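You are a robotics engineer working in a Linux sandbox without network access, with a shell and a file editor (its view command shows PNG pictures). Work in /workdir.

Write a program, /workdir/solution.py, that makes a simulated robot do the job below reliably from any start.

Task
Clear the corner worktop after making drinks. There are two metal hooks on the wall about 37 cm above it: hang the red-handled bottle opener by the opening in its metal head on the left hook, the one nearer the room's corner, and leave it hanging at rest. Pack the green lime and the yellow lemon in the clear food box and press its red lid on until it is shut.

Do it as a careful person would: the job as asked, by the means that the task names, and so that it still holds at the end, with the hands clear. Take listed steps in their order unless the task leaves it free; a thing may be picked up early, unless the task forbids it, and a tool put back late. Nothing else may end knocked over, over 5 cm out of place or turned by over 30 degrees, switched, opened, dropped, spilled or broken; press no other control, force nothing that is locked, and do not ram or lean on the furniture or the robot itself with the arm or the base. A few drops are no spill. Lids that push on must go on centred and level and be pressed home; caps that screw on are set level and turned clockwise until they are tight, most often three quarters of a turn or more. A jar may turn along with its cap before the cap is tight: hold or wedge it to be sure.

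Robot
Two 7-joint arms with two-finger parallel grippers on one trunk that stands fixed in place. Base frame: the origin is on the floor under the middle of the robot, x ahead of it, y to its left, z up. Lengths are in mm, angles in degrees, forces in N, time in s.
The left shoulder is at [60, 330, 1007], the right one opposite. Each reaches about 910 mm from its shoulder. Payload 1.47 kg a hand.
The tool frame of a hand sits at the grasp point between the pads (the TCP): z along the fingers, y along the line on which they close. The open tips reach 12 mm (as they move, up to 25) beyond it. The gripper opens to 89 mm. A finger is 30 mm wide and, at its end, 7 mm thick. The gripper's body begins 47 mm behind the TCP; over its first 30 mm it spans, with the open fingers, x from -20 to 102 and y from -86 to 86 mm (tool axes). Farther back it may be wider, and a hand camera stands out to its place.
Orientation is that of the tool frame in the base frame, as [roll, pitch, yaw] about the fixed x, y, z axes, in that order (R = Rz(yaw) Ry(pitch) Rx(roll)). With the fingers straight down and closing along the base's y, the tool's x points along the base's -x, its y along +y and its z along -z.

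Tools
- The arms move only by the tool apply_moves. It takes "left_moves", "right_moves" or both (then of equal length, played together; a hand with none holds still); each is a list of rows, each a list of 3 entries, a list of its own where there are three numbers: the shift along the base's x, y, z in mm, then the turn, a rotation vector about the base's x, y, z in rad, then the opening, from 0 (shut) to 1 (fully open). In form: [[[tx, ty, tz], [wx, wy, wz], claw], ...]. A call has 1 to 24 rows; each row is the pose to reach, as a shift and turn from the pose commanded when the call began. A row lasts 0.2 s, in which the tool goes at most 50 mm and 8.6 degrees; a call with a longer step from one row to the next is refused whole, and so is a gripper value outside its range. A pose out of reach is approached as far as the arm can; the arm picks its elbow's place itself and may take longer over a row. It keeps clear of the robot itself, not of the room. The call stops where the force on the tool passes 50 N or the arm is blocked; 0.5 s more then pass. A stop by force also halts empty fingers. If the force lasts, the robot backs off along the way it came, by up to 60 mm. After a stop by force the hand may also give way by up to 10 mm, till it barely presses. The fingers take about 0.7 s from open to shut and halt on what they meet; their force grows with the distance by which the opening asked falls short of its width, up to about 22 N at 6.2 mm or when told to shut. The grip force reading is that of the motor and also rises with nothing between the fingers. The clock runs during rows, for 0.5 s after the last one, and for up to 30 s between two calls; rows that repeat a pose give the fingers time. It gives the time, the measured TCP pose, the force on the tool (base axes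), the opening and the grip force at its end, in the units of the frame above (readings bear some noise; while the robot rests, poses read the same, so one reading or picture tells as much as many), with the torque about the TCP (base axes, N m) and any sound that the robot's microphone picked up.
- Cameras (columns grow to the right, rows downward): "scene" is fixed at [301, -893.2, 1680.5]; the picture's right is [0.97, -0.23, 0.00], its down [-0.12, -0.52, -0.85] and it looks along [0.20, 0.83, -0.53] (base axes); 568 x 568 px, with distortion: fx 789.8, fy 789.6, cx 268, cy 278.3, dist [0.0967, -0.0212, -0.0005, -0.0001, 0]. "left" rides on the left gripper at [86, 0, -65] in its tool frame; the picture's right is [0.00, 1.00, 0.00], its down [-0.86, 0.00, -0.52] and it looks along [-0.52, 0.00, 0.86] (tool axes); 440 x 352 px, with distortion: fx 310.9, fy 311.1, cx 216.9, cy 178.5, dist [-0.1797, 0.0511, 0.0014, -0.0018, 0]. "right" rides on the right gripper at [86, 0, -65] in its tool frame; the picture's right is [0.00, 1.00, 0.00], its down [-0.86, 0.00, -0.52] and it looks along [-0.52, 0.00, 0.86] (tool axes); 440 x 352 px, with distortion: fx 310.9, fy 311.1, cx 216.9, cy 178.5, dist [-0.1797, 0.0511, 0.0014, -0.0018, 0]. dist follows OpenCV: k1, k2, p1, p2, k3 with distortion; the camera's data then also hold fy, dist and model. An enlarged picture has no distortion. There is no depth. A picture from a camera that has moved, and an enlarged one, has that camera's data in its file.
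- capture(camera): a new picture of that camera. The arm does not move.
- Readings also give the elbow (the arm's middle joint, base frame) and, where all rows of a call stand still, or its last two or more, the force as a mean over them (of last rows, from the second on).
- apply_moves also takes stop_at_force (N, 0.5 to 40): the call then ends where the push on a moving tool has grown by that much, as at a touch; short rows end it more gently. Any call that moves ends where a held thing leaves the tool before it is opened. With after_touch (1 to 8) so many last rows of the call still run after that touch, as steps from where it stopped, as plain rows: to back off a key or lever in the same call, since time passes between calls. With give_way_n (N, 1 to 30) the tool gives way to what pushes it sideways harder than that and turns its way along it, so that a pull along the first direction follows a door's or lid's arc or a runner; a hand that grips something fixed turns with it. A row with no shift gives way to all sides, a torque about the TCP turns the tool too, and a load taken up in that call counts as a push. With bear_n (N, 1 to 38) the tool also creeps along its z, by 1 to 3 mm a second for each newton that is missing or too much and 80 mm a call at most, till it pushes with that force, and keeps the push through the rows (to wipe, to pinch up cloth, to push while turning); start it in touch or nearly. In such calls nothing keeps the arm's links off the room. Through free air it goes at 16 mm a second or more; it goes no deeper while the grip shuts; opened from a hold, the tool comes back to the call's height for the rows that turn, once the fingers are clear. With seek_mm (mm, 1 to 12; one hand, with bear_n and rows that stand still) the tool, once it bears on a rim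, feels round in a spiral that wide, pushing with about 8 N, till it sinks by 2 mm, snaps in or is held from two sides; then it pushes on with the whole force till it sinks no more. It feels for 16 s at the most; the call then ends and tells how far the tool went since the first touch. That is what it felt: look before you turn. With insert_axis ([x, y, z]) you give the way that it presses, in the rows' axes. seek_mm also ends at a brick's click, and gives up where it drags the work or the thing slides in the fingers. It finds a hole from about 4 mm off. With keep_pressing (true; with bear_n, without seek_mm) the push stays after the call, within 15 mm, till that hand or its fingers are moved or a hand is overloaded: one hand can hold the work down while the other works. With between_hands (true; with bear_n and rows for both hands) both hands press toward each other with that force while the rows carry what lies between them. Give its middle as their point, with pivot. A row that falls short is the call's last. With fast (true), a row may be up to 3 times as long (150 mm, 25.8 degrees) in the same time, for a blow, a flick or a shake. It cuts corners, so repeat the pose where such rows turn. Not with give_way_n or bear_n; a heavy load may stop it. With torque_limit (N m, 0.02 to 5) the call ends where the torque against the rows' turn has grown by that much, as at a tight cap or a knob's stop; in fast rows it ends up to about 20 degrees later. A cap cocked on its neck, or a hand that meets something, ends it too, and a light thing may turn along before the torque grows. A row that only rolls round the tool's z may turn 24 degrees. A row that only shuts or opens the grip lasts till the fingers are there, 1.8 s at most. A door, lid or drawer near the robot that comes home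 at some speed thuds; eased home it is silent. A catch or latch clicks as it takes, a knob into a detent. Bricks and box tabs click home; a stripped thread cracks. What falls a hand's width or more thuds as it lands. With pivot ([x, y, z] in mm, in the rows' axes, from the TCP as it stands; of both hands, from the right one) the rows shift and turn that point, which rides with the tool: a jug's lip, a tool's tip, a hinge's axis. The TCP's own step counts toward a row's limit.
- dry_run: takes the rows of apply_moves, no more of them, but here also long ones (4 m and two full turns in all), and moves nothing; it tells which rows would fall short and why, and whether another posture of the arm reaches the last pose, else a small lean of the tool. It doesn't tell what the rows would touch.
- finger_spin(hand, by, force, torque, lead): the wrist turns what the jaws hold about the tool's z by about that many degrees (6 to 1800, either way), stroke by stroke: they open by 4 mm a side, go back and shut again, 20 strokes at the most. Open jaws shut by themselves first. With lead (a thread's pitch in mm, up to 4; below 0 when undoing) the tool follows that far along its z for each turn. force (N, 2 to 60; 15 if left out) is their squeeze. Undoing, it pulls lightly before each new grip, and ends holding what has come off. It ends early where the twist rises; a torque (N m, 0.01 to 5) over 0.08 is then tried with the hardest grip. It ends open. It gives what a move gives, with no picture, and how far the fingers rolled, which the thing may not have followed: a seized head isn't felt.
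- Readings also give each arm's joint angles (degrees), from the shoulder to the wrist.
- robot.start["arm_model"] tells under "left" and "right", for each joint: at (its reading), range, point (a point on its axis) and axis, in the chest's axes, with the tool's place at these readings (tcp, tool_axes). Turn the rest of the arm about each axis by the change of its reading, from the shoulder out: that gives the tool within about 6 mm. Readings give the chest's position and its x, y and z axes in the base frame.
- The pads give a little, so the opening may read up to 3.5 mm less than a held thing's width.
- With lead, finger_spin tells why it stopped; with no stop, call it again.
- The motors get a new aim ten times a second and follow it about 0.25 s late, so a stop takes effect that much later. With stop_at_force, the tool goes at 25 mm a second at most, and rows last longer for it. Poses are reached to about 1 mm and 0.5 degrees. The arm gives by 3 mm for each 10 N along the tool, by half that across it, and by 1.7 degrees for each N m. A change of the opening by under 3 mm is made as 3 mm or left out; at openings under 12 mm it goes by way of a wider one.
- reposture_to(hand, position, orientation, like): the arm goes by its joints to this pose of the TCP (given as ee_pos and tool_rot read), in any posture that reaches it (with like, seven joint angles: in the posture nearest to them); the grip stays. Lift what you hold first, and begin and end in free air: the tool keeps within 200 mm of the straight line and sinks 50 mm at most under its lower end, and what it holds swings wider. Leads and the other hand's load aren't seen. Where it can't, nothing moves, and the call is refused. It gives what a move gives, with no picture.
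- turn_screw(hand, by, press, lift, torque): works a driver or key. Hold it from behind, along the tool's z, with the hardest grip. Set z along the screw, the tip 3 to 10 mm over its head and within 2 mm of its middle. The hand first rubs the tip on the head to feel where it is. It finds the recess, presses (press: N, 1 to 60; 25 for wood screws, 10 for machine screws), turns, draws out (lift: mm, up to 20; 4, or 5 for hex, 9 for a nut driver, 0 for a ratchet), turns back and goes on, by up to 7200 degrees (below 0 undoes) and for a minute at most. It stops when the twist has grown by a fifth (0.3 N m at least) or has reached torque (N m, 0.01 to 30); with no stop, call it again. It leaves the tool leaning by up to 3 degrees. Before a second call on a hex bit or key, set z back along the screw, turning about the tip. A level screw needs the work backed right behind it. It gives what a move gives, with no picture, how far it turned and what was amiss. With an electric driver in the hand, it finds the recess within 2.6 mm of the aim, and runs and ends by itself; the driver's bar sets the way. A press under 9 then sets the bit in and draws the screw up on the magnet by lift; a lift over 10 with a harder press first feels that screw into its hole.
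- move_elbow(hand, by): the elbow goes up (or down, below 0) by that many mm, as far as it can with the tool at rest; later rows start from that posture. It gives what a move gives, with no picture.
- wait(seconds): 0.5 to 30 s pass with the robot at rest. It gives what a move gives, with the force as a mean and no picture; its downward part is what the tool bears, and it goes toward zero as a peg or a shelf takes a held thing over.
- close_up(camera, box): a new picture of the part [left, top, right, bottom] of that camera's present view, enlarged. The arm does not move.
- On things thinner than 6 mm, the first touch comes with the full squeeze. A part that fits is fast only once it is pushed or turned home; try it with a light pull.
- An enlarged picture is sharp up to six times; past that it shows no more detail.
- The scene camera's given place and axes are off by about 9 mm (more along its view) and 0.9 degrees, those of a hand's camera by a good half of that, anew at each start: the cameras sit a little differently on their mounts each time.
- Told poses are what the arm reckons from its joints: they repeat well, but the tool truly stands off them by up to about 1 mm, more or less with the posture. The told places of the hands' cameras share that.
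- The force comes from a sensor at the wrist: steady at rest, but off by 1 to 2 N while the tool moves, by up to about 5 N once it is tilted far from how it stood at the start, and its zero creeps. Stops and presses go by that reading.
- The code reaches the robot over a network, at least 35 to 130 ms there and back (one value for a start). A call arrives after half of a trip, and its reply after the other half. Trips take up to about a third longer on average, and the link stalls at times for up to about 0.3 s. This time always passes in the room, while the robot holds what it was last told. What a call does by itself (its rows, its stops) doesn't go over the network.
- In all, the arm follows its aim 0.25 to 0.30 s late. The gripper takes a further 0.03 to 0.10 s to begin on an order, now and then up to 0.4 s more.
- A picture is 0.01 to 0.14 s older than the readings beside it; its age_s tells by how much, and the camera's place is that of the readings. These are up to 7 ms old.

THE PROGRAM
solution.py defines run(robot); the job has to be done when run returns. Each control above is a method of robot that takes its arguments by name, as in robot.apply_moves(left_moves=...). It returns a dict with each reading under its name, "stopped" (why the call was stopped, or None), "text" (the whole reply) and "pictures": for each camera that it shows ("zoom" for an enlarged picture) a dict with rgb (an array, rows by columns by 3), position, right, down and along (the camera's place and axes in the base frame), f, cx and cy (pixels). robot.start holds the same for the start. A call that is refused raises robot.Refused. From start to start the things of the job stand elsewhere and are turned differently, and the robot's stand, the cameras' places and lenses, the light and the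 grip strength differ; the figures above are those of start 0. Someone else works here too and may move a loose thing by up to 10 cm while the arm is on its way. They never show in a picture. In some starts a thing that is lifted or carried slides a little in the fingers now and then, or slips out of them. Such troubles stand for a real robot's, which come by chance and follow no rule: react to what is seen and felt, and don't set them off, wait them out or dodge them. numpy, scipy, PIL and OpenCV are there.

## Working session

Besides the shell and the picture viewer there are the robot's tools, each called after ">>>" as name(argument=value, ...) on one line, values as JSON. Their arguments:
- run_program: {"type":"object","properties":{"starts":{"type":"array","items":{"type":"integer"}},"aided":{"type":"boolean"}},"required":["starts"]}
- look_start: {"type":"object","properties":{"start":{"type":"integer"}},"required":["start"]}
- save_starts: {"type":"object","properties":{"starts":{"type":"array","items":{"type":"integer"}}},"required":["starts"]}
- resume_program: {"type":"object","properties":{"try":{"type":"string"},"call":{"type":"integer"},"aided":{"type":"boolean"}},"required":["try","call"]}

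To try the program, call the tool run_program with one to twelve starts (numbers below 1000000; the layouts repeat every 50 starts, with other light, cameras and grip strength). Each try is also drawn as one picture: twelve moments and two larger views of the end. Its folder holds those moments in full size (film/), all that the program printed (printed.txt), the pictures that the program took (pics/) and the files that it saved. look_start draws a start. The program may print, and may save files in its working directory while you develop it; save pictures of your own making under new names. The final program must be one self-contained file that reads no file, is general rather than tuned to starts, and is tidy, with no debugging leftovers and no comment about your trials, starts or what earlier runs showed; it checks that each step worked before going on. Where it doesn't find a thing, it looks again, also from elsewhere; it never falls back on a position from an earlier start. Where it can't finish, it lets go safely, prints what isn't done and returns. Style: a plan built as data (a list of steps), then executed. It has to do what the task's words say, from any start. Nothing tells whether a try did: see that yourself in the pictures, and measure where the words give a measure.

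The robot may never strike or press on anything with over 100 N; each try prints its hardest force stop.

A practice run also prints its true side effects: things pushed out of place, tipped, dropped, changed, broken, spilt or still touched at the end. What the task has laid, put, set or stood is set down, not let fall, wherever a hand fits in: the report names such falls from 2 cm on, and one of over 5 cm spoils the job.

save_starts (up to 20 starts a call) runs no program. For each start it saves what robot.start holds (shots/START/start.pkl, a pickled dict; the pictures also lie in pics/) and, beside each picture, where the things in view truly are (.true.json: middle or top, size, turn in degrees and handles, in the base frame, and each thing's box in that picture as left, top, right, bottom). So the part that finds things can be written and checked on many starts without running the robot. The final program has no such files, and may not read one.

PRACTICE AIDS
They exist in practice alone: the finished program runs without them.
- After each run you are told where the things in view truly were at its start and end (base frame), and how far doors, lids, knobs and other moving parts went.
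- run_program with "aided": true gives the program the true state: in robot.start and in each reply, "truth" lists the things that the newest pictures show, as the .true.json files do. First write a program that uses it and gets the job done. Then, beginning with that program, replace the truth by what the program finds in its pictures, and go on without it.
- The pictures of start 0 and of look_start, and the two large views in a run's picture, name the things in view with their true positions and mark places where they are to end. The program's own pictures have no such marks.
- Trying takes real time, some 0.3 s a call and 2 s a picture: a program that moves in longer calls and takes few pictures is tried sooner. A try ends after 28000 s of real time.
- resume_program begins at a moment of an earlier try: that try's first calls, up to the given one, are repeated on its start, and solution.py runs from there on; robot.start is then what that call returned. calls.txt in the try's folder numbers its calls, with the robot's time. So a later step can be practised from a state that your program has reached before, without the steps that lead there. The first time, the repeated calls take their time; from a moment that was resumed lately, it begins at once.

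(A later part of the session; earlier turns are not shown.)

```bash
cd /workdir; cat src/65_cell.py
```

```text
# ---------------------------------------------------------------- what the robot knows

BOX_FLOOR = 4.0
SETTLING_TIME = 0.4     # seconds for the arm to come to rest before a picture
# How far each thing may have shifted and turned in the hand, along and about its own axes.
HELD = {OPENER: (6, 1, 3, 0.15, 0.12, 0.05), LID: (5, 1, 1.5, 0.05, 0.1, 0.02),
        LIME: (3, 1.5, 3, 0, 0.1, 0.2), LEMON: (3, 1, 3, 0, 0.1, 0.1)}
LOOKOUTS = [(-270, -200), (-270, -520), (-400, -350), (-130, -130), (-130, -450), (-430, -130), (-400, -700)]


def views(target, directions, distances):
    """Ways to poses from which the camera sees a target in the part of its picture that the fingers leave free."""
    aim = (CAMERA_MOUNT @ Pose(np.zeros(3), turn(0.12 * X))).inverse()
    ways = []
    for direction, distance, roll in product(unit(directions), distances, np.arange(12) * np.pi / 6):
        R = axes(direction, np.cross(direction, Z + 0.01 * X)) @ about(2, roll)
        ways.append(((distance - distances[0]) / 200, [Pose(target - distance * direction, R) @ aim]))
    return ways


def shapes(thing):
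    """The shapes in which a thing may be found."""
    return LIDS if thing in LIDS else (thing,)


def lies_flat(thing, pose):
    return abs(pose.p[2] - WORKTOP_HEIGHT - thing.half[2]) < 6 and pose.R[2, 2] > 0.995


class Cell:
    """The robot, and what it has found out about its surroundings."""

    def __init__(self, robot):
        self.robot, self.readings = robot, dict(robot.start)
        self.rng = np.random.default_rng(0)
        self.arms = {side: Arm(self, side) for side in SIDES}
        self.overviews = [Picture(robot.start["pictures"][side], self.arms[side]) for side in SIDES]
        self.room = None
        self.hook = None        # the middle of the hook's plate, with the room's axes
        self.poses = {}         # where each thing was last seen
        self.missing = {}       # where things were last that have to be searched for
        self.tries = Counter()  # how often each hold has been tried, and each thing searched for in vain
        self.set_places = defaultdict(list)     # where things have been set down
        self.slips = 0          # how often something has slipped out of a hand
        self.wariness = 0.0     # how much more room the walls are given since the hand has met them
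        self.box_home = None    # where the box stood before it or its lid was dragged
        self.shut = False       # whether the lid has snapped shut and not popped open since

    @property
    def ready(self):
        """The arms whose cameras have been measured."""
        return [arm for arm in self.arms.values() if arm.mount is not CAMERA_MOUNT]

    def call(self, name, **arguments):
        reply = getattr(self.robot, name)(**arguments)
        self.readings.update(reply)
        heard = reply.get("heard") or ""
        if "snap" in heard or "pop" in heard:
            self.shut = heard.rfind("snap") > heard.rfind("pop")
        return reply

    def lose(self, thing, pose):
        self.poses.pop(thing, None)
        self.missing[shapes(thing)[0]] = pose

    def in_box(self, point):
        return BOX in self.poses and bool((np.abs(self.poses[BOX].inner(point)) < (70, 35, 25)).all())

    def laid(self, thing, pose):
        """The pose in which a thing lies flat at this place."""
        floor = WORKTOP_HEIGHT + BOX_FLOOR * (thing not in (BOX, *LIDS) and self.in_box(pose.p))
        return thing.lying(level([*pose.p[:2], floor + thing.half[2]], pose.yaw))

    def clearances(self, balls, ignore=()):
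        """The room between balls and the walls, and between them and the loose things."""
        points, radii = balls[..., :3], balls[..., 3]
        local = self.room.inner(points)
        walls = np.minimum(furniture_distance(local), local[..., 2] + 6) - radii
        loose = [thing.distance(pose.inner(points)) - radii
                 for thing, pose in self.poses.items() if thing not in ignore]
        return walls.min(), np.min(loose, initial=FAR)

    def look(self, arm):
        """Take a picture, and measure in it how the load sits in the hand."""
        time.sleep(SETTLING_TIME)
        arm.call("capture", camera=arm.side)
        picture = Picture(self.readings["pictures"][arm.side], arm)
        if thing := arm.held:
            found = max((fit([picture], thing.parts, arm.pose @ arm.in_hand, HELD[thing], reach, thing.roughness)
                         for reach in (4, 9, 16)), key=lambda f: f.support)
            if found.support > 0.4:
                arm.in_hand = arm.pose.inverse() @ found.pose
            elif thing not in FRUIT:
                raise Setback(f"the {thing.name} does not sit in the hand as it should")
            picture.hide(thing.parts, arm.pose @ arm.in_hand)
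        return picture

    def spot(self, picture, thing, least=SURE):
        """Look for a thing in a picture and note where it is. Tells whether it was seen."""
        last = self.poses.get(thing)
        if last and not lies_flat(thing, last):
            found = fit([picture], thing.parts, last, np.divide(LOOSE, 4), 8, thing.roughness)
        else:
            guesses = [*filter(None, [last, search(picture, thing, self.room).pose])]
            fits = {shape: flat_fit([picture], shape, [self.laid(shape, guess) for guess in guesses], 8)
                    for shape in shapes(thing)}
            found = fits[thing]
            if any(other.merit > max(found.merit + 0.05, 0.85) for other in fits.values()):
                return False
        if found.merit < least:
            return False
        self.poses[thing] = found.pose
        if last and thing not in (OPENER, LID) and found.pose.R[:, 0] @ last.R[:, 0] < 0:
            self.poses[thing] = found.pose @ level(np.zeros(3), np.pi)
        return True

    def survey(self, picture, but):
        """Note anew where the things lie that a picture happens to show."""
        for thing, pose in list(self.poses.items()):
            if thing is not but and lies_flat(thing, pose):
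                self.spot(picture, thing, 0.75)

    def look_from(self, ways_for, target):
        """Take a picture with the arm that is at work or else the nearer one, whichever gets to one of its ways."""
        arms = sorted(self.ready, key=lambda arm: (arm.resting, np.linalg.norm(arm.kin.shoulder - target)))
        for arm in arms:
            try:
                arm.move(ways_for(arm))
                if arm.width < 60:
                    arm.grip(70)
                return self.look(arm)
            except Setback:
                if arm is arms[-1]:
                    raise

    def look_down(self, target, distances=(330, 400), unlike=None):
        """Take a picture of a place on the worktop, if need be from another side than an earlier one."""
        def ways_for(arm):
            outward = unit((target - arm.kin.shoulder) * [1, 1, 0])
            slants = [(0.3, 0), (0.7, 0)] + [(0, 0), (0.6, -1.1), (0.6, 1.1), (1.2, -0.3), (1.2, 0.3)] * bool(unlike)
            directions = [unit(slope * about(2, swing) @ outward - Z) for slope, swing in slants]
            novel = [d for d in directions if not unlike or d @ unit(target - unlike.camera.p) < 0.91]
            return views(target, novel, distances)

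        return self.look_from(ways_for, target)

    def inspect(self, thing, place):
        """Look at a place from two sides, and note the thing if it is there, be it flat or leaning."""
        first = self.look_down(place, (260, 330, 400))
        pictures = [first, self.look_down(place, (260, 330, 400), first)]
        fits = [(flat_fit(pictures, shape, [self.laid(shape, search(picture, shape, self.room).pose)
                                            for picture in pictures], 8), shape, 0) for shape in shapes(thing)]
        if thing is not BOX and max(found.merit for found, _, _ in fits) < 0.9:
            fits += [(search_aloft(pictures, shape, self.room, self.rng), shape, 0.12) for shape in shapes(thing)]
        if sure := [entry for entry in fits if entry[0].merit > SURE]:
            found, shape, _ = max(sure, key=lambda entry: entry[0].merit - entry[2])
            self.poses[shape] = found.pose

    def find(self, thing):
        """Unless it is known where a thing is, look for it: first where it last was, then all over the worktop.

        Gives the shape in which it was found.
        """
        targets = [self.room.outer([x, y, 20]) for x, y in LOOKOUTS]
        if thing in self.missing:
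            x, y, _ = self.room.inner(self.missing[thing].p)
            targets.insert(0, self.room.outer([min(x, -100), min(y, -100), 20]))
        while not (known := [shape for shape in shapes(thing) if shape in self.poses]):
            if not targets or self.tries[thing] > 2:
                self.tries[thing] += 1
                raise Setback(f"the {thing.name} is nowhere to be seen")
            picture = self.look_down(targets.pop(0))
            self.survey(picture, thing)
            found, shape = max(((search(picture, shape, self.room), shape) for shape in shapes(thing)),
                               key=lambda entry: entry[0].merit)
            if found.merit > 0.92:
                self.spot(picture, shape)
            elif found.merit > 0.2:
                self.inspect(thing, found.pose.p)
        return known[0]
```

```bash
cd /workdir; cat src/70_handle.py
```

```text
# ---------------------------------------------------------------- picking up and setting down

LIFT = 85.0
OVERSHOOT = 6.0         # how far a move that feels for a touch aims beyond it
LONGEST_PULL = 90.0
WRIST_BALLS = chain((0, 0, -165), (0, 0, -240), 46, 2)
HANDY_PLACE = np.array([480.0, 50, WORKTOP_HEIGHT])
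RECESS = 4.4            # the floor of the lid's recess above its middle
# Where on each thing the finger tips may bear to draw it nearer, the best place first.
DRAG_POINTS = {BOX: [(0, 0, -26)], LID: [(0, 0, RECESS)], UPTURNED: [(0, 0, -3)],
               LIME: [(0, 0, 23)], LEMON: [(0, 0, 28)], OPENER: [(53, 0, -6), (-15, 0, 10)]}


@dataclass(eq=False)
class Hold:
    """A way to grip a thing."""
    cost: float
    tool: Pose              # in the thing's frame
    width: float            # how far the fingers must open to get round it
    twist: Pose             # how the shutting fingers turn or shift it

    @property
    def in_hand(self):
        return self.tool.inverse() @ self.twist


def leaning_holds(thing, point, depth, rolls, pitches, skews):
    """Holds with the finger tips up to depth beyond a point of the thing, but clear of the worktop."""
    point = np.array(point, float)
    for roll, pitch, skew in product(*({*angles, *np.negative(angles)} for angles in (rolls, pitches, skews))):
        slant = np.radians(skew)
        if thing is OPENER:
            width = (thing.width + 31 * abs(np.sin(slant))) / np.cos(slant)
        else:
            width, slant = np.hypot(thing.width * np.cos(slant), 2 * thing.half[0] * np.sin(slant)), 0
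        fingers = np.vstack([hand_balls(width + more) for more in (0, 10)])
        for yaw in (skew, skew + 180):
            R = Rotation.from_euler("ZXY", [yaw, roll, pitch], degrees=True).as_matrix() @ FINGERS_DOWN
            tool = Pose(point, R).backed(tip_reach(thing.width) - depth)
            balls = moved(tool, fingers)
            short = max((balls[:, 3] - balls[:, 2]).max() + 1.3 - thing.half[2], 0) / -R[2, 2]
            if short <= max(depth - 3, 0):
                cost = 0.05 * abs(roll) + 0.06 * abs(pitch) + (skew != 0) + 0.03 * abs(skew) + 4 * (depth < 0)
                yield Hold(cost, tool.backed(short), width, level(point, slant) @ Pose(-point))


@cache
def holds(thing):
    if thing is OPENER:
        return list(leaning_holds(thing, (-15, 0, 0), 9.5, (0, 10), (0, 15, 30, 45), (0, 20, 40)))
    if thing is UPTURNED:
        # By a tab. A hand that leans toward its camera can turn the lid over; an upright one can only move it.
        tips = [(cost, level([x, 3 * side, 1 + 9 * lean], side * np.pi / 2) @ Pose(np.zeros(3), about(1, lean)))
                for x, side in product((-83.2, 83.2), (-1, 1)) for cost, lean in ((0, 0.66), (10, 0))]
        return [Hold(cost, tip @ Pose(tip_reach(0) * Z, FINGERS_DOWN), thing.width, Pose(np.zeros(3)))
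                for cost, tip in tips]
    if thing is LID:
        # By the rim. The outer finger has to meet it first: the inner one would tip the lid and ride over the rim.
        rim = [Hold(hold.cost, hold.tool, hold.width + 6, Pose(-3 * side * Y))
               for x, side in product((12, -12), (-1, 1))
               for hold in leaning_holds(thing, (x, 39.5 * side, 5), 0, (0,), (0, 12), (0,))]
        return [hold for hold in rim if hold.in_hand.p[0] < 0]
    if thing is LIME:
        return list(leaning_holds(thing, (0, 0, 0), 8, (0, 15, 30), (0, 12, 30, 45), (0, 30, 60, 90)))
    # Where the lemon lies along a wall, only a shallow hold keeps the farther finger above the upstand.
    return [*leaning_holds(thing, (0, 0, 0), 8, (0, 15, 30), (0, 12, 30, 45), (0,)),
            *leaning_holds(thing, (0, 0, 0), -1, (40,), (0, 15, 30), (0,))]


def approach(tool):
    """The poses on the way to a grip, and the one to which the thing is lifted."""
    return [tool.backed(50).shifted(65 * Z), tool.backed(50), tool, tool.shifted(LIFT * Z)]


@dataclass
class Grasp:
    arm: Arm
    hold: Hold
    opening: float


def crowding(cell, tool, opening, ignore, more_balls=NO_LOAD):
    """What it costs that the hand comes near to walls and loose things on its way to this pose."""
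    balls = [moved(tool.backed(distance), hand_balls(opening)) for distance in (0, 15, 30, 50)]
    walls, loose = np.subtract(cell.clearances(np.vstack(balls + [more_balls]), ignore), (cell.wariness, 0))
    return 0.1 * (max(7 - walls, 0) ** 2 + max(5 - loose, 0) ** 2) if walls > 3 and loose > -6 else np.inf


def hold_crowding(cell, thing, hold, opening):
    """The same for a hold, which is ruled out if the fingers would catch anything else with the thing."""
    pose = cell.poses[thing]
    between = np.mgrid[-12:13:12, -opening / 2:opening / 2:2, -17:0:14].reshape(3, -1).T + tip_reach(opening) * Z
    if cell.clearances(moved(pose @ hold.tool, np.insert(between, 3, 0, axis=1)), [thing])[1] < 0:
        return np.inf
    swept = moved(pose.shifted(3 * Z) @ hold.twist, thing.balls) if hold.twist.yaw else NO_LOAD
    return crowding(cell, pose @ hold.tool, opening, [thing], swept)


def choose_grasp(cell, thing, onward):
    """The best grasp from which the thing can go one of the ways that onward gives for its pose in the hand."""
    options = []
    for hold in holds(thing):
        crowd, spare = min((hold_crowding(cell, thing, hold, hold.width + spare) + (22 - spare) / 8, spare)
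                           for spare in (22, 15, 10))
        options.append((hold.cost + crowd + cell.tries[hold] / 2, hold, hold.width + spare))
    least, best = np.inf, None
    for cost, hold, opening in sorted(options, key=lambda option: option[0]):
        ways = None
        for arm in cell.ready:
            if cost + 2 * GOOD_POSTURE >= least:
                return best
            reach, posture = Space(arm, opening, NO_LOAD).best_posture(approach(cell.poses[thing] @ hold.tool), arm.q)
            if cost + reach < least:
                ways = onward(hold.in_hand) if ways is None else ways
                loaded = Space(arm, thing.width, moved(hold.in_hand, thing.balls))
                more, poses, _ = loaded.best_way(ways, posture, least - cost - reach)
                if poses:
                    least, best = cost + reach + more, Grasp(arm, hold, opening)
    return best


def stays(cell, arm, thing, within):
    """Look at a thing and what lies near it. Tells whether it is still within that many mm of where it was."""
    picture, before = cell.look(arm), cell.poses[thing]
    cell.survey(picture, thing)
    if not cell.spot(picture, thing):
        cell.lose(thing, before)
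        return False
    if thing is LIME:       # so round that its turn is hardly to be seen
        cell.poses[thing] = Pose(cell.poses[thing].p, before.R)
    distance, angle = cell.poses[thing].gap(before)
    return distance < within and angle < 0.5


def take(cell, thing, grasp):
    """Grip and lift a thing. Tells whether that was done; it is not if the thing or a neighbour has been moved."""
    arm, hold = grasp.arm, grasp.hold
    crowd = hold_crowding(cell, thing, hold, grasp.opening)
    arm.grip(grasp.opening)
    way_out = arm.move([(0, approach(cell.poses[thing] @ hold.tool))])[:1]
    try:
        for within in (15, 8):
            before = cell.poses[thing]
            if not stays(cell, arm, thing, within):
                return False
            if hold_crowding(cell, thing, hold, grasp.opening) > crowd + 2:
                if thing is LID or np.any(np.greater(cell.poses[thing].gap(before), (4, 0.1))):
                    return False
                cell.poses[thing] = before
                if hold_crowding(cell, thing, hold, grasp.opening) > crowd + 5:
                    return False
            above, near, tool, lifted = approach(cell.poses[thing] @ hold.tool)
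            if not arm.can_follow([near, tool, lifted]):
                return False
            way_out = [near, above]
            if arm.feel(near, 5, 10) > 2.5:
                raise Setback(f"something is in the way above the {thing.name}")
        cell.tries[hold] += 1
        overshoot = 0 if thing is not LID else OVERSHOOT if lies_flat(LID, cell.poses[LID]) else 1.5
        if arm.feel(tool.backed(-overshoot), 1.5 if thing is LID else 4) > overshoot + 4:
            cell.wariness = min(cell.wariness + 4, 12)
            raise Setback(f"the fingers do not get round the {thing.name}")
        arm.grip(0)
        if abs(arm.width - thing.width) > 0.28 * thing.width + 1:
            arm.grip(grasp.opening)
            cell.lose(thing, cell.poses[thing])
            raise Setback(f"the fingers did not catch the {thing.name}")
        arm.held, arm.in_hand = thing, arm.pose.inverse() @ cell.poses.pop(thing) @ hold.twist
        way_out = [arm.pose.shifted(LIFT * Z)]
    finally:
        arm.retreat(way_out, 22)
    return True


def let_go(cell, arm, spare):
    """Open the hand by that much. Tells whether there was room for that."""
    cell.poses[arm.held], arm.held = arm.pose @ arm.in_hand, None
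    arm.grip(min(arm.width + spare, FULL_OPENING))
    return arm.width > arm.aim - 2


def back_away(arm):
    arm.retreat(approach(arm.pose)[1::-1])


def brink(cell, poses):
    """What it costs to carry a thing through these poses, so near to the worktop's front edge."""
    room = min(cell.room.inner(pose.p)[0] for pose in poses) + WORKTOP_DEPTH
    return 6 * ramp(room, 150, 25) if room > 25 else np.inf


def toppling(in_hand):
    """How the upturned lid is stood on its long edge, from lying, so that it falls over the right way up."""
    side = -np.round(in_hand.R[2, 1])
    return Pose(np.array([0, 25 * side, 39.5 * abs(side)]), turn(np.radians(112) * side * X))


def slipping_out(tool):
    """Where the fingers go from under the toppling lid."""
    ahead = tool.R[:, 2] * [1, 1, 0]
    return Pose(tool.p - 100 * ahead, axes(ahead - Z, tool.R[:, 0]))


def setting_ways(cell, thing, in_hand):
    """Ways to set a thing down on a free place of the worktop where it is easy to take again."""
    places = []
    unsure = [pose.p for other, pose in cell.missing.items()
              if other is not shapes(thing)[0] and not cell.poses.keys() & set(shapes(other))]
    for x, y, yaw in product(range(-430, -150, 40), range(-650, -130, 40), np.arange(8) * np.pi / 4):
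        pose = thing.lying(level(cell.room.outer([x, y, thing.half[2]]), yaw))
        free = cell.clearances(moved(pose, thing.balls), [thing])[1]
        if free > 20:
            cost = np.linalg.norm(pose.p - HANDY_PLACE) / 100 + max(60 - free, 0) / 20
            cost += sum(4 * ramp(np.linalg.norm((pose.p - place)[:2]), 240, 140) for place in unsure)
            if thing is OPENER:
                cost += 1 - np.cos(yaw - cell.room.yaw)
            if thing is UPTURNED:
                cost += brink(cell, [pose]) + 3 * np.cos(yaw) ** 2 + max(140 - free, 0) / 30
            cost += 2 * sum(pose.gap(other)[0] < 60 and pose.gap(other)[1] < 1 for other in cell.set_places[thing])
            places.append((cost, pose))
    ways = []
    for cost, pose in sorted(places, key=lambda place: place[0])[:96]:
        tool = (pose @ toppling(in_hand) if thing is UPTURNED else pose) @ in_hand.inverse()
        poses = [tool.shifted(LIFT * Z), *approach(tool)[2::-1]]
        if thing is UPTURNED:
            poses[1:] = [tool.shifted(40 * Z), *approach(slipping_out(tool))[2::-1]]
        ways.append((cost + crowding(cell, tool, thing.width + 16, [thing], moved(tool, WRIST_BALLS)), poses))
    return ways


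def set_down(cell, arm):
    """Lower the load onto a free place, or where there is no way to one, straight down, and let go on touch."""
    thing = arm.held
    try:
        arm.move(setting_ways(cell, thing, arm.in_hand))
    except Setback:
        if not arm.held:
            raise
    height = (arm.pose @ arm.in_hand).p[2] - WORKTOP_HEIGHT - thing.half[2]
    arm.feel(arm.pose.shifted(-(height + 2 * OVERSHOOT) * Z), 2)
    let_go(cell, arm, 16)
    cell.poses[thing] = cell.laid(thing, cell.poses[thing])
    cell.set_places[thing].append(cell.poses[thing])
    if thing is UPTURNED:
        cell.lose(thing, cell.poses[thing])
        arm.glide(slipping_out(arm.pose), 8)
    back_away(arm)


def handiest_arm(cell, ways):
    """The arm that is best placed to go one of the ways with shut, empty fingers."""
    return min(cell.ready, key=lambda arm: Space(arm, 0, NO_LOAD).best_way(ways, arm.q)[0] + arm.resting)


def leans(thing, pose):
    return thing in LIDS and pose.R[2, 2] < 0.95


def handy_pull(cell, thing):
    """A shift that draws a thing toward the robot, or off what it leans on, and past its neighbours."""
    pose = cell.poses[thing]
    gap = cell.room.outer(np.clip(cell.room.inner(HANDY_PLACE), -400, -200)) - pose.p
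    if leans(thing, pose):
        gap = FAR * pose.R[:, 2]
    best = unit(gap * [1, 1, 0]) * np.clip(np.linalg.norm(gap[:2]), 40, LONGEST_PULL)
    own = [thing, *FRUIT] if thing is BOX else [thing]
    least = min(cell.clearances(moved(pose, thing.balls), own)[1], 3) - 1

    def cost(pull):
        swept = np.array([moved(pose.shifted(part * pull), thing.balls) for part in (0.25, 0.5, 0.75, 1)])
        walls, loose = cell.clearances(swept + [0, 0, 25, 0], cell.poses)[0], cell.clearances(swept, own)[1]
        return (np.linalg.norm(pull - best) / np.linalg.norm(best) + max(20 - walls, 0) / 10 + max(15 - loose, 0) / 10
                + 10 * (loose < least) + min(brink(cell, [pose.shifted(pull)]) / 3, 20))

    pulls = [part * about(2, swing) @ best for part in (1, 0.7, 0.45) for swing in np.arange(16) * np.pi / 8]
    return min(pulls, key=cost)


def dragging_ways(cell, thing, pull):
    pose, ways = cell.poses[thing], []
    points = DRAG_POINTS[thing]
    if leans(thing, pose):
        points = [(*np.clip(-80 * unit(pose.R[2, :2]), (-66, -31), (66, 31)), points[0][2])]
    for lean, swing, quarters in product((0.2, 0.45, 0.75), np.arange(8) * np.pi / 4, range(4)):
        bearing = np.arctan2(pull[1], pull[0]) + swing
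        R = about(2, bearing) @ about(1, lean) @ about(2, quarters * np.pi / 2) @ FINGERS_DOWN
        balls = moved(Pose(np.zeros(3), R), hand_balls(0))
        lowest = balls[balls[:, 2] < balls[:, 2].min() + 0.1].mean(axis=0)
        for rank, point in enumerate(points):
            tool = Pose(pose.outer(point) - lowest[:3] + lowest[3] * Z, R)
            cost = lean + 4 * rank + quarters % 2 + crowding(cell, tool.shifted(3 * Z + pull), 0, cell.poses)
            cost += crowding(cell, tool.shifted(3 * Z), 0, FRUIT if thing is BOX else [thing])
            if leans(thing, pose):      # the fingers have to point down its slope, to catch its lower rim
                cost += 8 * ramp(R[:, 2] @ unit(pull), 0.4, 0) + crowding(cell, tool.shifted(10 * Z), 0, ())
            ways.append((cost, approach(tool)[:3] + approach(tool.shifted(pull))[2::-1]))
    return ways


def drag(cell, thing, pull):
    """Shift a thing under the tips of the shut fingers. Tells whether that was done; not if it has been moved."""
    ways = dragging_ways(cell, thing, pull)
    arm = handiest_arm(cell, ways)
    arm.grip(0)
    near, start = arm.move(ways)[1:3]
    pose = cell.poses[thing]
    if not stays(cell, arm, thing, 6):
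        return False
    if thing in (BOX, *LIDS):
        cell.box_home = cell.box_home or cell.poses.get(BOX)
    try:
        cell.lose(thing, pose)
        arm.feel(near, 3, 10)
        arm.feel(start.backed(-OVERSHOOT), 2)
        arm.rows([arm.pose.shifted(part ** 2 * pull) for part in np.linspace(0, 1, 24)], bear_n=5)
        cell.lose(thing, pose.shifted(pull))
    finally:
        back_away(arm)
    return True


def pick_up(cell, thing, onward):
    """Pick a thing up so that it can go its way. If no grasp allows that, move it to a handier place first."""
    for count in range(7):
        shape = cell.find(thing)
        suited = shape is thing and choose_grasp(cell, thing, onward)
        grasp = suited or choose_grasp(cell, shape, partial(setting_ways, cell, shape))
        if grasp is None or count == 4:
            drag(cell, shape, handy_pull(cell, shape))
        elif take(cell, shape, grasp):
            if suited:
                return grasp.arm
            set_down(cell, grasp.arm)
    raise Setback(f"the {thing.name} could not be picked up")
```

```bash
cd /workdir; cat src/80_steps.py
```

```text
# ---------------------------------------------------------------- getting one's bearings

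def find_corner(cell):
    if cell.room:
        for arm in cell.arms.values():
            arm.glide(Pose(arm.pose.p, turn(0.3 * Z) @ arm.pose.R))
            arm.rest = arm.q
            cell.overviews.append(cell.look(arm))
    found = find_room(cell.overviews)
    cell.room = found.pose
    if found.support < 0.15:
        raise Setback("the corner of the worktop is not to be made out")


def ready_arm(side, cell):
    """Measure where the arm's camera sits, look the corner over with it and choose a place for the arm to rest."""
    arm, room = cell.arms[side], cell.room
    arm.grip(FULL_OPENING)
    y = {"left": -200, "right": -420}[side] + cell.rng.uniform(-60, 60)
    arm.move(views(room.outer([0, y, 240]), [room.R @ [1, s, -0.2] for s in (0, 0.4)], (280, 380, 480))
             + views(room.outer([y / 2 - 130, 0, 240]), [room.R @ [s, 1, -0.2] for s in (0.4, 1)], (280, 380)))
    found = measure_mount(cell.look(arm))
    arm.mount = found.pose if found.support > SURE else CAMERA_MOUNT
    if found.support <= SURE:
        raise Setback(f"the {side} fingers are not to be made out")
    slants = [room.R @ [x, y, -1] for x, y in ((0.5, 0.5), (0.6, 0), (1, 0.5), (1, 0))]
    arm.move(views(room.outer([-200, -200, 0]), slants, (480, 560)))
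    cell.overviews.append(cell.look(arm))
    cell.room = fit_room([picture for picture in cell.overviews if picture.arm in cell.ready], room, 25).pose
    outward = 1 if side == "left" else -1
    arm.move([(0, [Pose(np.array([x, outward * y, 1300.0]), axes(-Z, -X))]) for x, y in ((250, 350), (200, 280))])
    arm.rest = arm.q


def find_things(cell):
    if not cell.ready:
        raise Setback("neither arm is ready")
    for thing, picture in product(THINGS, cell.overviews):
        if thing not in cell.poses:
            cell.spot(picture, thing, 0.7)


# ---------------------------------------------------------------- the bottle opener

RING_BAR = 67.0         # where, along the opener, its head bears on the hook
HANGING = Pose(np.array([-20.0, 0, -114]), axes(-X, Z))
# The head's way onto the hook, from the middle of the plate: into the wall, up, and the opener's lean in degrees.
THREADING = [(-80, 5, 55), (-22, -5, 55), (-22, -40, 55), (-21, -41, 32), (-21, -41, 8), (-20, -56, 8)]


def find_left_hook(cell):
    room = cell.room

    def look_at(target, slants, distance):
        ways = views(target, [room.R @ [1, y, z] for y, z in product(slants, (0, -0.3))], [distance])
        return cell.look_from(lambda arm: ways, target)

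    # The plates mirror the room, so that from some sides they look like the wall: each attempt takes another side.
    slant = (0, 0.35, -0.3)[cell.tries[PLATE] % 3] + cell.rng.uniform(-0.1, 0.1)
    cell.tries[PLATE] += 1
    plates = find_hooks(look_at(room.outer([0, cell.rng.uniform(-420, -340), 410]), (slant, slant / 2), 430), room)
    if not plates or plates[0].gap(plates[-1])[0] < 100:
        raise Setback("the two hooks are not to be seen")
    pictures = [look_at(plates[0].p, slants, 200) for slants in ((-0.5, -0.2), (0.3, 0.6))]
    found = fit(pictures, PLATE.parts, plates[0], ON_WALL, 10, PLATE.roughness)
    if found.merit < SURE:
        raise Setback("the left hook is not to be made out")
    cell.hook = Pose(found.pose.p, room.R)
    cell.room = room @ Pose((room.inner(found.pose.p)[0] - BACK_WALL) * X)


def hanging_ways(cell, in_hand):
    if in_hand.R[0, 0] < 0:
        return []
    ways = []
    for swing in (0, -0.25, 0.25):
        poses = [cell.hook @ level([x, 0, z], swing) @ Pose(np.zeros(3), about(1, np.radians(lean)) @ HANGING.R)
                 @ Pose(-RING_BAR * X) @ in_hand.inverse() for x, z, lean in THREADING]
        if cell.clearances(np.array([moved(pose, hand_balls(45)) for pose in poses]), THINGS)[0] > 5:
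            ways.append((4 * abs(swing), poses + approach(poses[-1])[1::-1]))
    return ways


def thread(arm, way):
    """Pass the opener's head over the hook and lower it. Tells whether the hook bears it; if not, backs out."""
    way_out = []
    try:
        for before, pose in zip(way, way[1:-1]):
            way_out.insert(0, before)
            if arm.feel(pose, 3, 5) > 3:
                return False
        way_out.insert(0, way[-2])
        if arm.feel(way[-1], 1.5, 1) < 1.5:
            return False
        way_out = []
        return True
    finally:
        arm.retreat(way_out)


def hang_opener(cell):
    arm = pick_up(cell, OPENER, partial(hanging_ways, cell))
    for _ in range(3):
        arm.move(hanging_ways(cell, arm.in_hand))
        cell.look(arm)
        if thread(arm, arm.move(hanging_ways(cell, arm.in_hand))[:len(THREADING)]):
            let_go(cell, arm, 24)
            return back_away(arm)
    raise Setback("the opener does not get onto the hook")


def opener_hangs(cell):
    if OPENER in cell.poses and cell.poses[OPENER].p[2] < WORKTOP_HEIGHT + 2 * CLUTTER_HEIGHT:
        return False
    pose = cell.poses[OPENER] = cell.hook @ HANGING
    ways = views(pose.p, [cell.room.R @ [1, y, -0.3] for y in (0, -0.4, 0.4)], [260])
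    picture = cell.look_from(lambda arm: ways, pose.p)
    for count in range(20):
        found = fit([picture], OPENER.parts[:1], pose, (8, 15, 5, 0, 0.05, 0.2), 20, OPENER.roughness)
        if found.merit < SURE or found.pose.gap(cell.poses[OPENER])[0] > 25:
            break
        if count and found.pose.gap(pose)[0] < 1:
            return True
        pose, picture = found.pose, cell.look(picture.arm)
    cell.lose(OPENER, cell.missing.get(OPENER, pose))
    return False


# ---------------------------------------------------------------- the fruit

RELEASE_GAP = 6.0
# How high over the box's floor each fruit is let go: lower down, the fingers have no room to open.
RELEASE_HEIGHT = {LIME: 3.0, LEMON: 10.0}


def placings(cell, fruit, in_hand, width, height):
    """Tool poses that hold a fruit that high over the box's floor, the best for each turn of the hand: (cost, pose)."""
    box = cell.poses[BOX]
    others = [moved(box.inverse() @ cell.poses[other], other.balls) for other in FRUIT
              if other is not fruit and other in cell.poses and cell.in_box(cell.poses[other].p)]
    fingers = hand_balls(width + RELEASE_GAP)[len(PALM_BALLS):]
    places = np.mgrid[-45:46:1.5, -3:3.1:1.5, :1].reshape(3, -1).T
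    middle = (BOX_FLOOR - BOX.half[2] + fruit.half[2]) * Z
    found = []
    for yaw in np.radians([90 * k + a for k in range(4) for a in (0, 10, 37, 41, 45, 49, 53, 80)]):
        R = about(2, yaw) @ FINGERS_DOWN
        tool = Pose(middle + height * Z - R @ in_hand.p, R)
        balls = np.vstack([moved(level(middle, (tool @ in_hand).yaw), fruit.balls), moved(tool, fingers)])
        points = balls[:, :3] + places[:, None]
        distance = np.minimum.reduce([tub_distance(points)] + [ball_distance(other, points) + 1 for other in others])
        room = (distance - balls[:, 3]).min(axis=1)
        cost = 0.25 * np.maximum(3 - room, 0) ** 2
        if fruit is LIME and not others:
            cost += 0.4 * np.maximum(33 - np.abs(places[:, 0]), 0) + 4 * (abs(np.cos(yaw)) > 0.3)
        else:
            cost += 0.05 * np.maximum(np.abs(places[:, 0]) - 22, 0)
        for end in (-1, 1):
            k = np.where(end * places[:, 0] >= 0, cost - 0.001 * room, np.inf).argmin()
            if room[k] > -2.5:
                found.append((cost[k], box @ tool.shifted(places[k])))
    return found


def packing_ways(cell, fruit, in_hand, width=None, height=None):
    """Ways from a pose with a view of the box, over it and down into it.

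    The lemon has to go in about as it lay: tipped or rolled, it stands too high for the lid.
    """
    if fruit is LEMON and abs(in_hand.R[2, 2]) < 0.9:
        return []
    ways = []
    for cost, tool in placings(cell, fruit, in_hand, width or fruit.width - 2.5, height or RELEASE_HEIGHT[fruit]):
        ahead = tool.inner(cell.poses[BOX].p)[0]
        lookout = tool.shifted((LIFT + 15) * Z + (ahead - 65) * tool.R[:, 0])
        cost += brink(cell, [lookout @ in_hand]) / 3 - ahead / 100
        ways.append((cost, [lookout, tool.shifted((LIFT - 10) * Z), tool]))
    return sorted(ways, key=lambda way: way[0])[:24]


def box_stays(cell, arm, least=SURE):
    """Look at the box and what is in it. Tells whether it is about where it was; if it is not seen, looks again."""
    before = cell.poses[BOX]
    packed = {fruit: before.inverse() @ cell.poses[fruit] for fruit in FRUIT
              if fruit in cell.poses and cell.in_box(cell.poses[fruit].p)}
    picture = cell.look(arm)
    if not cell.spot(picture, BOX, least):
        arm.move([(rise / -100, [arm.pose.shifted(rise * Z)]) for rise in (140, 90, 40)])
        picture = cell.look(arm)
        if not cell.spot(picture, BOX):
            cell.lose(BOX, before)
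            raise Setback("the food box is not to be seen")
        before = None
    for fruit, pose in packed.items():
        cell.poses[fruit] = cell.poses[BOX] @ pose
        cell.spot(picture, fruit, 0.7)
    return before is not None and np.all(np.less(cell.poses[BOX].gap(before), (12, 0.12)))


def lower_into_box(cell, arm, height):
    """Lower a fruit into the box and let go. Tells whether that was done; if not, it is held over the box again."""
    fruit = arm.held
    way = arm.move(packing_ways(cell, fruit, arm.in_hand, arm.width, height))
    for least in (SURE, 0.45):
        if not box_stays(cell, arm, least):
            return False
        ways = packing_ways(cell, fruit, arm.in_hand, arm.width, height) or [(0, way)]
        way = min(ways, key=lambda other: other[0] + np.dot(other[1][-1].gap(way[-1]), (0.05, 3)))[1]
        arm.move([(0, way[1:])])
    try:
        if arm.feel(way[-1], 2.5) > 7:
            return False
        if not let_go(cell, arm, RELEASE_GAP):
            arm.grip(0)
            arm.held = fruit
            del cell.poses[fruit]
        return not arm.held
    finally:
        arm.retreat([way[1]])


def fetch_box(cell, things):
    """See that the box stands where an arm can bring each of the things to it."""
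    def choices(thing):
        onward = partial(covering_ways, cell) if thing is LID else partial(packing_ways, cell, thing)
        return [(hold.in_hand, onward(hold.in_hand)) for hold in holds(thing) if hold.cost == 0]

    def in_reach(thing):
        return any(Space(arm, thing.width, moved(in_hand, thing.balls)).best_way(ways, arm.q)[1]
                   for in_hand, ways in choices(thing) for arm in cell.ready)

    for _ in range(5):
        cell.find(BOX)
        if not any(ways for _, ways in choices(things[0])):
            raise Setback(f"the food box has no room for the {things[0].name}")
        if all(map(in_reach, things)):
            return
        drag(cell, BOX, handy_pull(cell, BOX))
    raise Setback("the food box stays out of reach")


def pack(fruit, cell):
    fetch_box(cell, (fruit, LID))
    arm = pick_up(cell, fruit, partial(packing_ways, cell, fruit))
    if not any(lower_into_box(cell, arm, RELEASE_HEIGHT[fruit] + more) for more in (0, 0, 3, 6, 12)):
        raise Setback(f"the {fruit.name} does not get down into the box")
    cell.poses[fruit] = cell.laid(fruit, cell.poses[fruit])


def is_packed(fruit, cell):
    """Whether the fruit lies in the box, and if it is the first, leaves room for the second."""
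    cell.find(BOX)
    picture = cell.look_down(cell.poses[BOX].p, (240, 290))
    cell.survey(picture, fruit)
    for thing in (BOX, fruit):
        if not cell.spot(picture, thing, 0.7):
            cell.lose(thing, cell.poses.get(thing) or cell.missing[thing])
            cell.find(thing)
    if not cell.in_box(cell.poses[fruit].p) or cell.poses[fruit].p[2] > cell.poses[BOX].p[2] + 10:
        return False
    if LEMON in cell.poses and cell.in_box(cell.poses[LEMON].p):
        return True
    upright = min(holds(LEMON), key=lambda hold: hold.cost)
    return any(cost < 2 for cost, _ in placings(cell, LEMON, upright.in_hand, LEMON.width - 2.5, RELEASE_HEIGHT[LEMON]))


# ---------------------------------------------------------------- the lid

SEATED = 31.0           # the lid's middle above the box's, when it lies on but is not yet shut
LID_HINGE = np.array([0, 47.0, -3])     # where the lid's free side meets the box's rim
# The lid's way onto the box: how far beyond its place, how high, and how many degrees its held side is raised.
# From a view of the box it comes down beyond it and is drawn on: its tabs and its free side square the box up.
COVERING = [(92, 80, 0), (58, 24, 8), (58, 2.5, 8), (-3, 2.5, 8), (-2.3, 2.5, 0), (-2.3, -OVERSHOOT, 0), (-2.3, 45, 0)]


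def covering_ways(cell, in_hand):
    in_hand = in_hand @ level(np.zeros(3), np.pi * (in_hand.inverse().p[1] > 0))
    ways = [[cell.poses[BOX] @ level(SEATED * Z, yaw) @ Pose(LID_HINGE + [0, y, z], turn(-np.radians(raised) * X))
             @ Pose(-LID_HINGE) for y, z, raised in COVERING] for yaw in (0, np.pi)]
    return [(brink(cell, poses), [pose @ in_hand.inverse() for pose in poses]) for poses in ways]


def slide_lid_on(cell, arm, slack):
    """Lay the lid on the box, where the lemon may keep it up by slack mm, and let go.

    Tells whether that was done; if not, the lid is held over the box again.
    """
    arm.move(covering_ways(cell, arm.in_hand))
    if not box_stays(cell, arm, 0.5):
        return False
    way = min((poses for _, poses in covering_ways(cell, arm.in_hand)), key=lambda poses: poses[0].gap(arm.pose)[1])
    arm.glide(way[1])
    try:
        if any(arm.feel(pose, 5, 4) > 4 for pose in way[2:-2]) or not -3 < arm.feel(way[-2], 2, 2) - OVERSHOOT < slack:
            return False
        cell.look(arm)
        if (arm.pose @ arm.in_hand).R[2, 2] < np.cos(slack / 60):
            return False
        let_go(cell, arm, 12)
        return True
    finally:
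        arm.retreat([arm.pose.shifted((way[-1].p[2] - arm.pose.p[2]) * Z)])


def put_lid_on(cell):
    fetch_box(cell, (LID,))
    arm = pick_up(cell, LID, partial(covering_ways, cell))
    if not any(slide_lid_on(cell, arm, slack) for slack in (3, 4, 5, 6)):
        raise Setback("the lid does not settle on the box")


def lid_lies_on(cell, slack=6.0):
    if BOX in cell.poses:
        seated = cell.poses[BOX] @ Pose(SEATED * Z)
        picture = cell.look_down(seated.p, (220, 280))
        found = best_fit([picture], LID, either_way(LID, seated), (12, 12, 2, 0.05, 0.05, 0.15), 20)
        off = seated.inner(found.pose.p)
        centred = np.all(np.abs(off) < (8, 12, 6))
        if found.merit > SURE and centred and off[2] < slack and found.pose.R[2, 2] > np.cos(slack / 60):
            cell.poses[LID], cell.poses[BOX] = found.pose, cell.laid(BOX, found.pose)
            return True
    if LID in cell.poses and not lies_flat(LID, cell.poses[LID]):
        cell.lose(LID, cell.poses[LID])
    return False


def press_lid(cell):
    """Press the lid's middle with the shut fingers, harder each time, till it snaps and stays shut."""
    top = cell.poses[BOX].outer((SEATED + RECESS) * Z)
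    tools = [Pose(top, about(2, yaw) @ FINGERS_DOWN).backed(tip_reach(0)) for yaw in np.arange(8) * np.pi / 4]
    ways = [(0, [tool.backed(50), tool.backed(-OVERSHOOT)]) for tool in tools]
    arm = handiest_arm(cell, ways)
    arm.grip(0)
    above, deepest = arm.move(ways)
    if not stays(cell, arm, LID, 8):
        raise Setback("the food box has been moved")
    try:
        for forces in ((20, 30, 38), (38,), (38,), (38,)):
            if not -4 < arm.feel(deepest, 2, 2) - OVERSHOOT < 7:
                raise Setback("the lid does not lie level on the box")
            for force in forces:
                if not cell.shut:
                    arm.rows([arm.pose] * 12, bear_n=force)
            arm.glide(deepest.backed(25), 3)
            arm.call("wait", seconds=2)
            if cell.shut:
                return
        raise Setback("the lid does not stay shut")
    finally:
        arm.retreat([above.backed(30)])


def is_shut(cell):
    return cell.shut


def stays_shut(cell):
    cell.call("wait", seconds=10)
    return cell.shut


def put_box_back(cell):
    """If the box has been drawn or pushed from its place, slide it back by its lid."""
    if not cell.box_home:
        return
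    for _ in range(5):
        if not lid_lies_on(cell):
            cell.find(LID)
            cell.poses[BOX] = cell.laid(BOX, cell.poses[LID])
        before = cell.poses[BOX]
        gap = (cell.box_home.p - before.p) * [1, 1, 0]
        if np.linalg.norm(gap) < 30:
            return
        pull = unit(gap) * min(np.linalg.norm(gap) - 10, LONGEST_PULL)
        if drag(cell, LID, pull):
            cell.poses[BOX] = before.shifted(pull)
    raise Setback("the food box does not get back to its place")


def withdraw_hands(cell):
    for arm in sorted(cell.arms.values(), key=lambda arm: arm.resting):
        arm.withdraw()


# ---------------------------------------------------------------- the plan

@dataclass
class Step:
    name: str
    act: Callable
    check: Callable = None      # a look at the result, where the act does not check it itself
    needs: str = None           # the step that must have worked before
    recheck: Callable = None    # after a failure, a look at whether that earlier step has to be done again


PLAN = [
    Step("find the corner", find_corner),
    Step("ready the right arm", partial(ready_arm, "right"), needs="find the corner"),
    Step("ready the left arm", partial(ready_arm, "left"), needs="find the corner"),
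    Step("look the worktop over", find_things, needs="find the corner"),
    Step("find the left hook", find_left_hook, needs="look the worktop over"),
    Step("hang the bottle opener", hang_opener, opener_hangs, "find the left hook"),
    Step("pack the lime", partial(pack, LIME), partial(is_packed, LIME), "look the worktop over"),
    Step("pack the lemon", partial(pack, LEMON), partial(is_packed, LEMON), "pack the lime", partial(is_packed, LIME)),
    Step("put the lid on", put_lid_on, lid_lies_on, "pack the lemon"),
    Step("press the lid shut", press_lid, needs="put the lid on", recheck=partial(lid_lies_on, slack=2.5)),
    Step("put the food box back", put_box_back, needs="press the lid shut"),
    Step("leave the lid shut", withdraw_hands, stays_shut, "press the lid shut", is_shut),
    Step("withdraw the hands", withdraw_hands, needs="find the corner"),
]
ATTEMPTS = 6
SPARE_ATTEMPTS = 18     # for attempts that end because something slips out of the hand


def tried(action, *arguments):
    """Do something, and say what stood in the way if it did not work. Tells whether it worked."""
    try:
        return action(*arguments) is not False
    except Exception as setback:
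        print(f"Setback: {setback}.")
        return False


def attempt(cell, action):
    """Try an action, and set down what a hand still holds afterward."""
    worked = tried(action, cell)
    for arm in cell.arms.values():
        if arm.held:
            tried(set_down, cell, arm)
    return worked


def carry_out(cell, step):
    earlier = next((other for other in PLAN if other.name == step.needs), None)
    count, slips = 0, cell.slips
    while count < ATTEMPTS + min(cell.slips - slips, SPARE_ATTEMPTS):
        count += 1
        worked = attempt(cell, step.act)
        if attempt(cell, step.check) if step.check else worked:
            return True
        if step.recheck and not attempt(cell, step.recheck) and not carry_out(cell, earlier):
            break
    return False


def run(robot):
    cell, done = Cell(robot), {None}
    for step in PLAN:
        if step.needs in done and carry_out(cell, step):
            done.add(step.name)
        else:
            print(f"Not done: {step.name}.")
```

```bash
cd /workdir/tmp; export OMP_NUM_THREADS=1; W=170 ./d 056_start250 "LEMON|lemon" | head -50; python lg.py 056_start250 21,24,26 3 1 0.7 True
```

```text
  35.1 #3 lemon seen 1.00/0.58 [800.8 -49.8 828. ] err [2.8 -3.8 -0. ] 11°
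  35.1 STEP find the left hook (real 37s, call 25)
  50.2 hook [870.4 158. 1222.1] [-5. -290.7 422.1]
  50.2 STEP hang the bottle opener (real 53s, call 34)
  50.2 grasp bottle opener ('left', [0.01, 0.18, -0.98], 'k0', 'o44') 1.3s
  63.1 #7 lime seen 0.99/0.38 [479.2 233. 823. ] moved 6 err [-0.8 3. -0. ] 10°
  63.1 #7 bottle opener seen 0.86/1.00 [487.7 365.2 809.5] moved 5 err [-1.3 1.2 -2.5] -1°
  67.5 #8 bottle opener seen 0.85/1.00 [487.9 365.2 809.2] moved 0 err [-1.1 1.2 -2.8] -1°
  80.5 #9 in hand 0.68 [12.5 0.8 22.1] [153. 1.7 0.7] w 22.0 err [-1.9 0.1 -5.1] -1°
  95.8 feel left 6.0 [-0.5 -0.4 6. ] [817.8 156.1 1096.1] [-0.9 -0.6 1.4]
  97.5 let go bottle opener True w 22.0->46.4 [840.9 160.1 1105.8] in box [-1.4 -0.3 0.6]
 110.1 STEP pack the lime (real 111s, call 70)
 110.1 grasp lime ('left', [0.0, 0.0, -1.0], 'k0', 'o68') 1.4s
 119.4 cannot follow left [-60. -20. 68. 126. 20. 63. 7.]
 130.7 #13 lime seen 0.86/1.00 [482.4 230.5 823.1] moved 4 err [2.4 0.5 0.1] -2°
 134.7 #14 lime seen 0.90/1.00 [482.5 230.5 823. ] moved 0 err [2.5 0.5 0. ] -1°
 146.1 #15 in hand 0.63 [-2.1 0.1 17.1] [179.6 8.7 -5.8] w 43.5 err [0.7 -0.6 -2.1] 5°
 146.1 #15 food box seen 1.00/0.50 [533. 42.5 829.5] moved 3 err [0. 0.5 -0.5] 0°
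 148.0 #16 in hand 0.64 [-2.4 -0. 17.4] [179.5 10.3 -6.9] w 43.5 err [0.7 0.4 -2.4] 4°
 148.0 #16 food box seen 0.99/0.71 [534.2 42.6 830.2] moved 1 err [1.2 0.6 0.2] 0°
 157.1 let go lime True w 43.5->49.6 [563.2 59.8 830.4] in box [33.5 -3.2 0.3] [-0.3 -0.5 -0.2]
 165.0 #17 food box seen 1.00/1.00 [534.8 43. 830. ] moved 0 err [0.8 0. -0. ] 0°
 165.0 #17 lime seen 1.00/1.00 [562.6 59.1 827.1] moved 1 err [0.6 -0.9 0.1] -0°
 165.0 STEP pack the lemon (real 159s, call 102)
 165.0 grasp lemon None 1.6s
 165.0 grasp lemon ('right', [0.49, 0.08, -0.87], 'k0', 'o78') 1.9s
 186.2 #18 lemon seen 0.99/1.00 [797.1 -49.9 827.9] moved 1 err [-0.9 -3.9 -0.1] 4°
 190.3 #19 lemon seen 0.98/1.00 [797. -49.3 827.9] moved 1 err [-1. -3.3 -0.1] 4°
 198.9 SET DOWN lemon
 212.8 feel left 11.9 [0.3 -0.3 11.9] [440.6 154.8 840.5] [-0.5 0.5 0.5]
 215.0 let go lemon True w 50.8->66.7 [445.4 159.3 827.9] in box [-3.4 146.7 -2.1] [-0.5 0.2 0.5]
 218.4 grasp lemon ('right', [0.0, 0.0, -1.0], 'k0', 'o78') 0.6s
 227.7 #20 lemon seen 0.71/1.00 [444.7 161.9 827.8] moved 3 err [0.7 -0.1 -0.2] -0°
 231.8 #21 lemon NOT SEEN 0.52/1.00 [443.5 160.9 828. ] moved 2 err [-0.5 -1.1 0. ] 10°
 237.1 #22 food box seen 0.96/0.62 [531.1 47. 830.1] moved 5 err [-2.9 4. 0.1] 0°
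 237.1 #22 lime seen 1.00/0.67 [558.3 62.4 827. ] moved 5 err [-3.7 2.4 0. ] 1°
 237.1 #22 lemon seen 0.95/1.00 [443.9 163. 827.8] err [-0.1 1. -0.2] 1°
 237.1 grasp lemon ('right', [0.0, 0.0, -1.0], 'k0', 'o78') 0.6s
 242.1 #23 lemon seen 0.55/1.00 [446.5 159.7 828. ] moved 4 err [2.5 -2.3 -0. ] -5°
 246.2 #24 lemon NOT SEEN 0.52/1.00 [443.3 160.3 828. ] moved 3 err [-0.7 -1.7 0. ] 12°
 251.4 #25 lemon seen 0.95/1.00 [444.7 162.2 827.8] err [0.7 0.2 -0.2] 1°
 251.4 grasp lemon ('right', [0.0, 0.0, -1.0], 'k0', 'o78') 0.9s
 256.6 #26 lemon NOT SEEN 0.53/1.00 [444.7 161.7 827.9] moved 0 err [0.7 -0.3 -0.1] 3°
 260.5 #27 lemon seen 0.96/1.00 [444.2 162.2 827.8] err [0.2 0.2 -0.2] 1°
 260.5 grasp lemon ('right', [0.0, 0.0, -1.0], 'k0', 'o78') 0.6s
 260.5 DRAG lemon [36. -18.6 0. ]
 267.3 #28 lemon seen 0.78/1.00 [444.6 162.1 827.9] moved 0 err [0.6 0.1 -0.1] -2°
 276.9 feel left 6.4 [1.5 0.1 6.2] [437.1 166.7 882.1] [0.4 0. 0.6]
 282.3 bear 5 [471.7 149. 876.4] [0.2 0.7 2.8]
 289.6 #29 lemon seen 0.99/1.00 [457.8 167. 827.8] err [0.8 0. -1.2] 5°
```

View /workdir/tmp/m1.png

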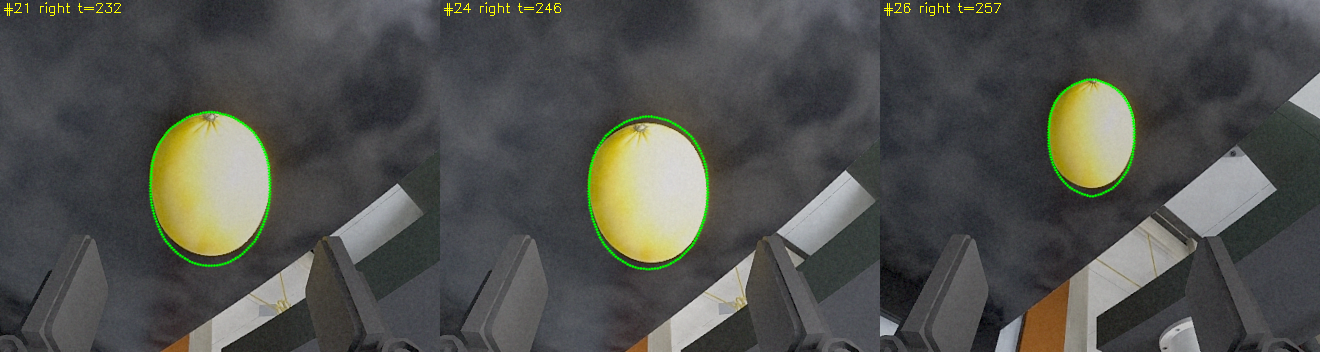

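```bash
cd /workdir/tmp; cat lg.py | head -60; grep -n "lemon" ../runs/056_start250*/printed.txt | tail -12 | cut -c1-200; ls ../runs | tail -14
```

```text
import pickle,time,glob,sys,types
exec(''.join(open(f).read() for f in sorted(glob.glob('/workdir/src/*.py'))))
sys.path.insert(0,'/workdir/tmp'); import geo; from mont import mont
np.set_printoptions(precision=1,suppress=True,linewidth=170)
_s=open('/workdir/tmp/vz.py').read(); exec(_s[_s.index('def trueroom'):_s.index('MOUNTS=')]); exec(_s[_s.index('def rect('):])
BY={t.name:t for t in THINGS+(UPTURNED,)}
def load(run):
    st,L=pickle.load(open(glob.glob(f'/workdir/runs/{run}/log.pkl')[0],'rb')); P=[]
    final={e['side']:Pose(*e['mount']) for e in L}
    for e in L:
        a=FakeArm(e['side']); a.mount=final[e['side']]; p=a.pic(e['data'],e['readings']); p.truth=e['truth']; p.t=e['readings']['t']
        p.room=e['room'] and Pose(*e['room']); p.poses={BY[n]:Pose(*v) for n,v in e['poses'].items()}; p.held=e['held'] and (BY[e['held'][0]],Pose(*e['held'][1:])); P.append(p)
    return st,P
def tp(p,th):
    t=p.truth.get(th.name); return t and level(t['centre'],np.radians(t['yaw']))
def show(run,ids,cols=3,sc=1,g=0.7,overlay=True):
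    st,P=load(run); ims=[]
    for i in ids:
        p=P[i]; items=[(t.parts,q) for t,q in p.poses.items()]+([(p.held[0].parts,p.tool@p.held[1])] if p.held else [])
        im=draw(p,items if overlay else [],sc,g); cv2.putText(im,'#%d %s t=%.0f'%(i,p.arm.side,p.t),(3,12),0,0.45,(0,255,255)); ims.append(im)
    mont(ims,cols,'/workdir/tmp/m1.png',1)
if __name__=='__main__': show(sys.argv[1],eval('['+sys.argv[2]+']'),*(eval(a) for a in sys.argv[3:]))
055_start6
055_start9
056_start250
056_start255
056_start259
056_start260
056_start261
056_start263
056_start272
056_start276
056_start279
056_start283
056_start293
056_start298
```

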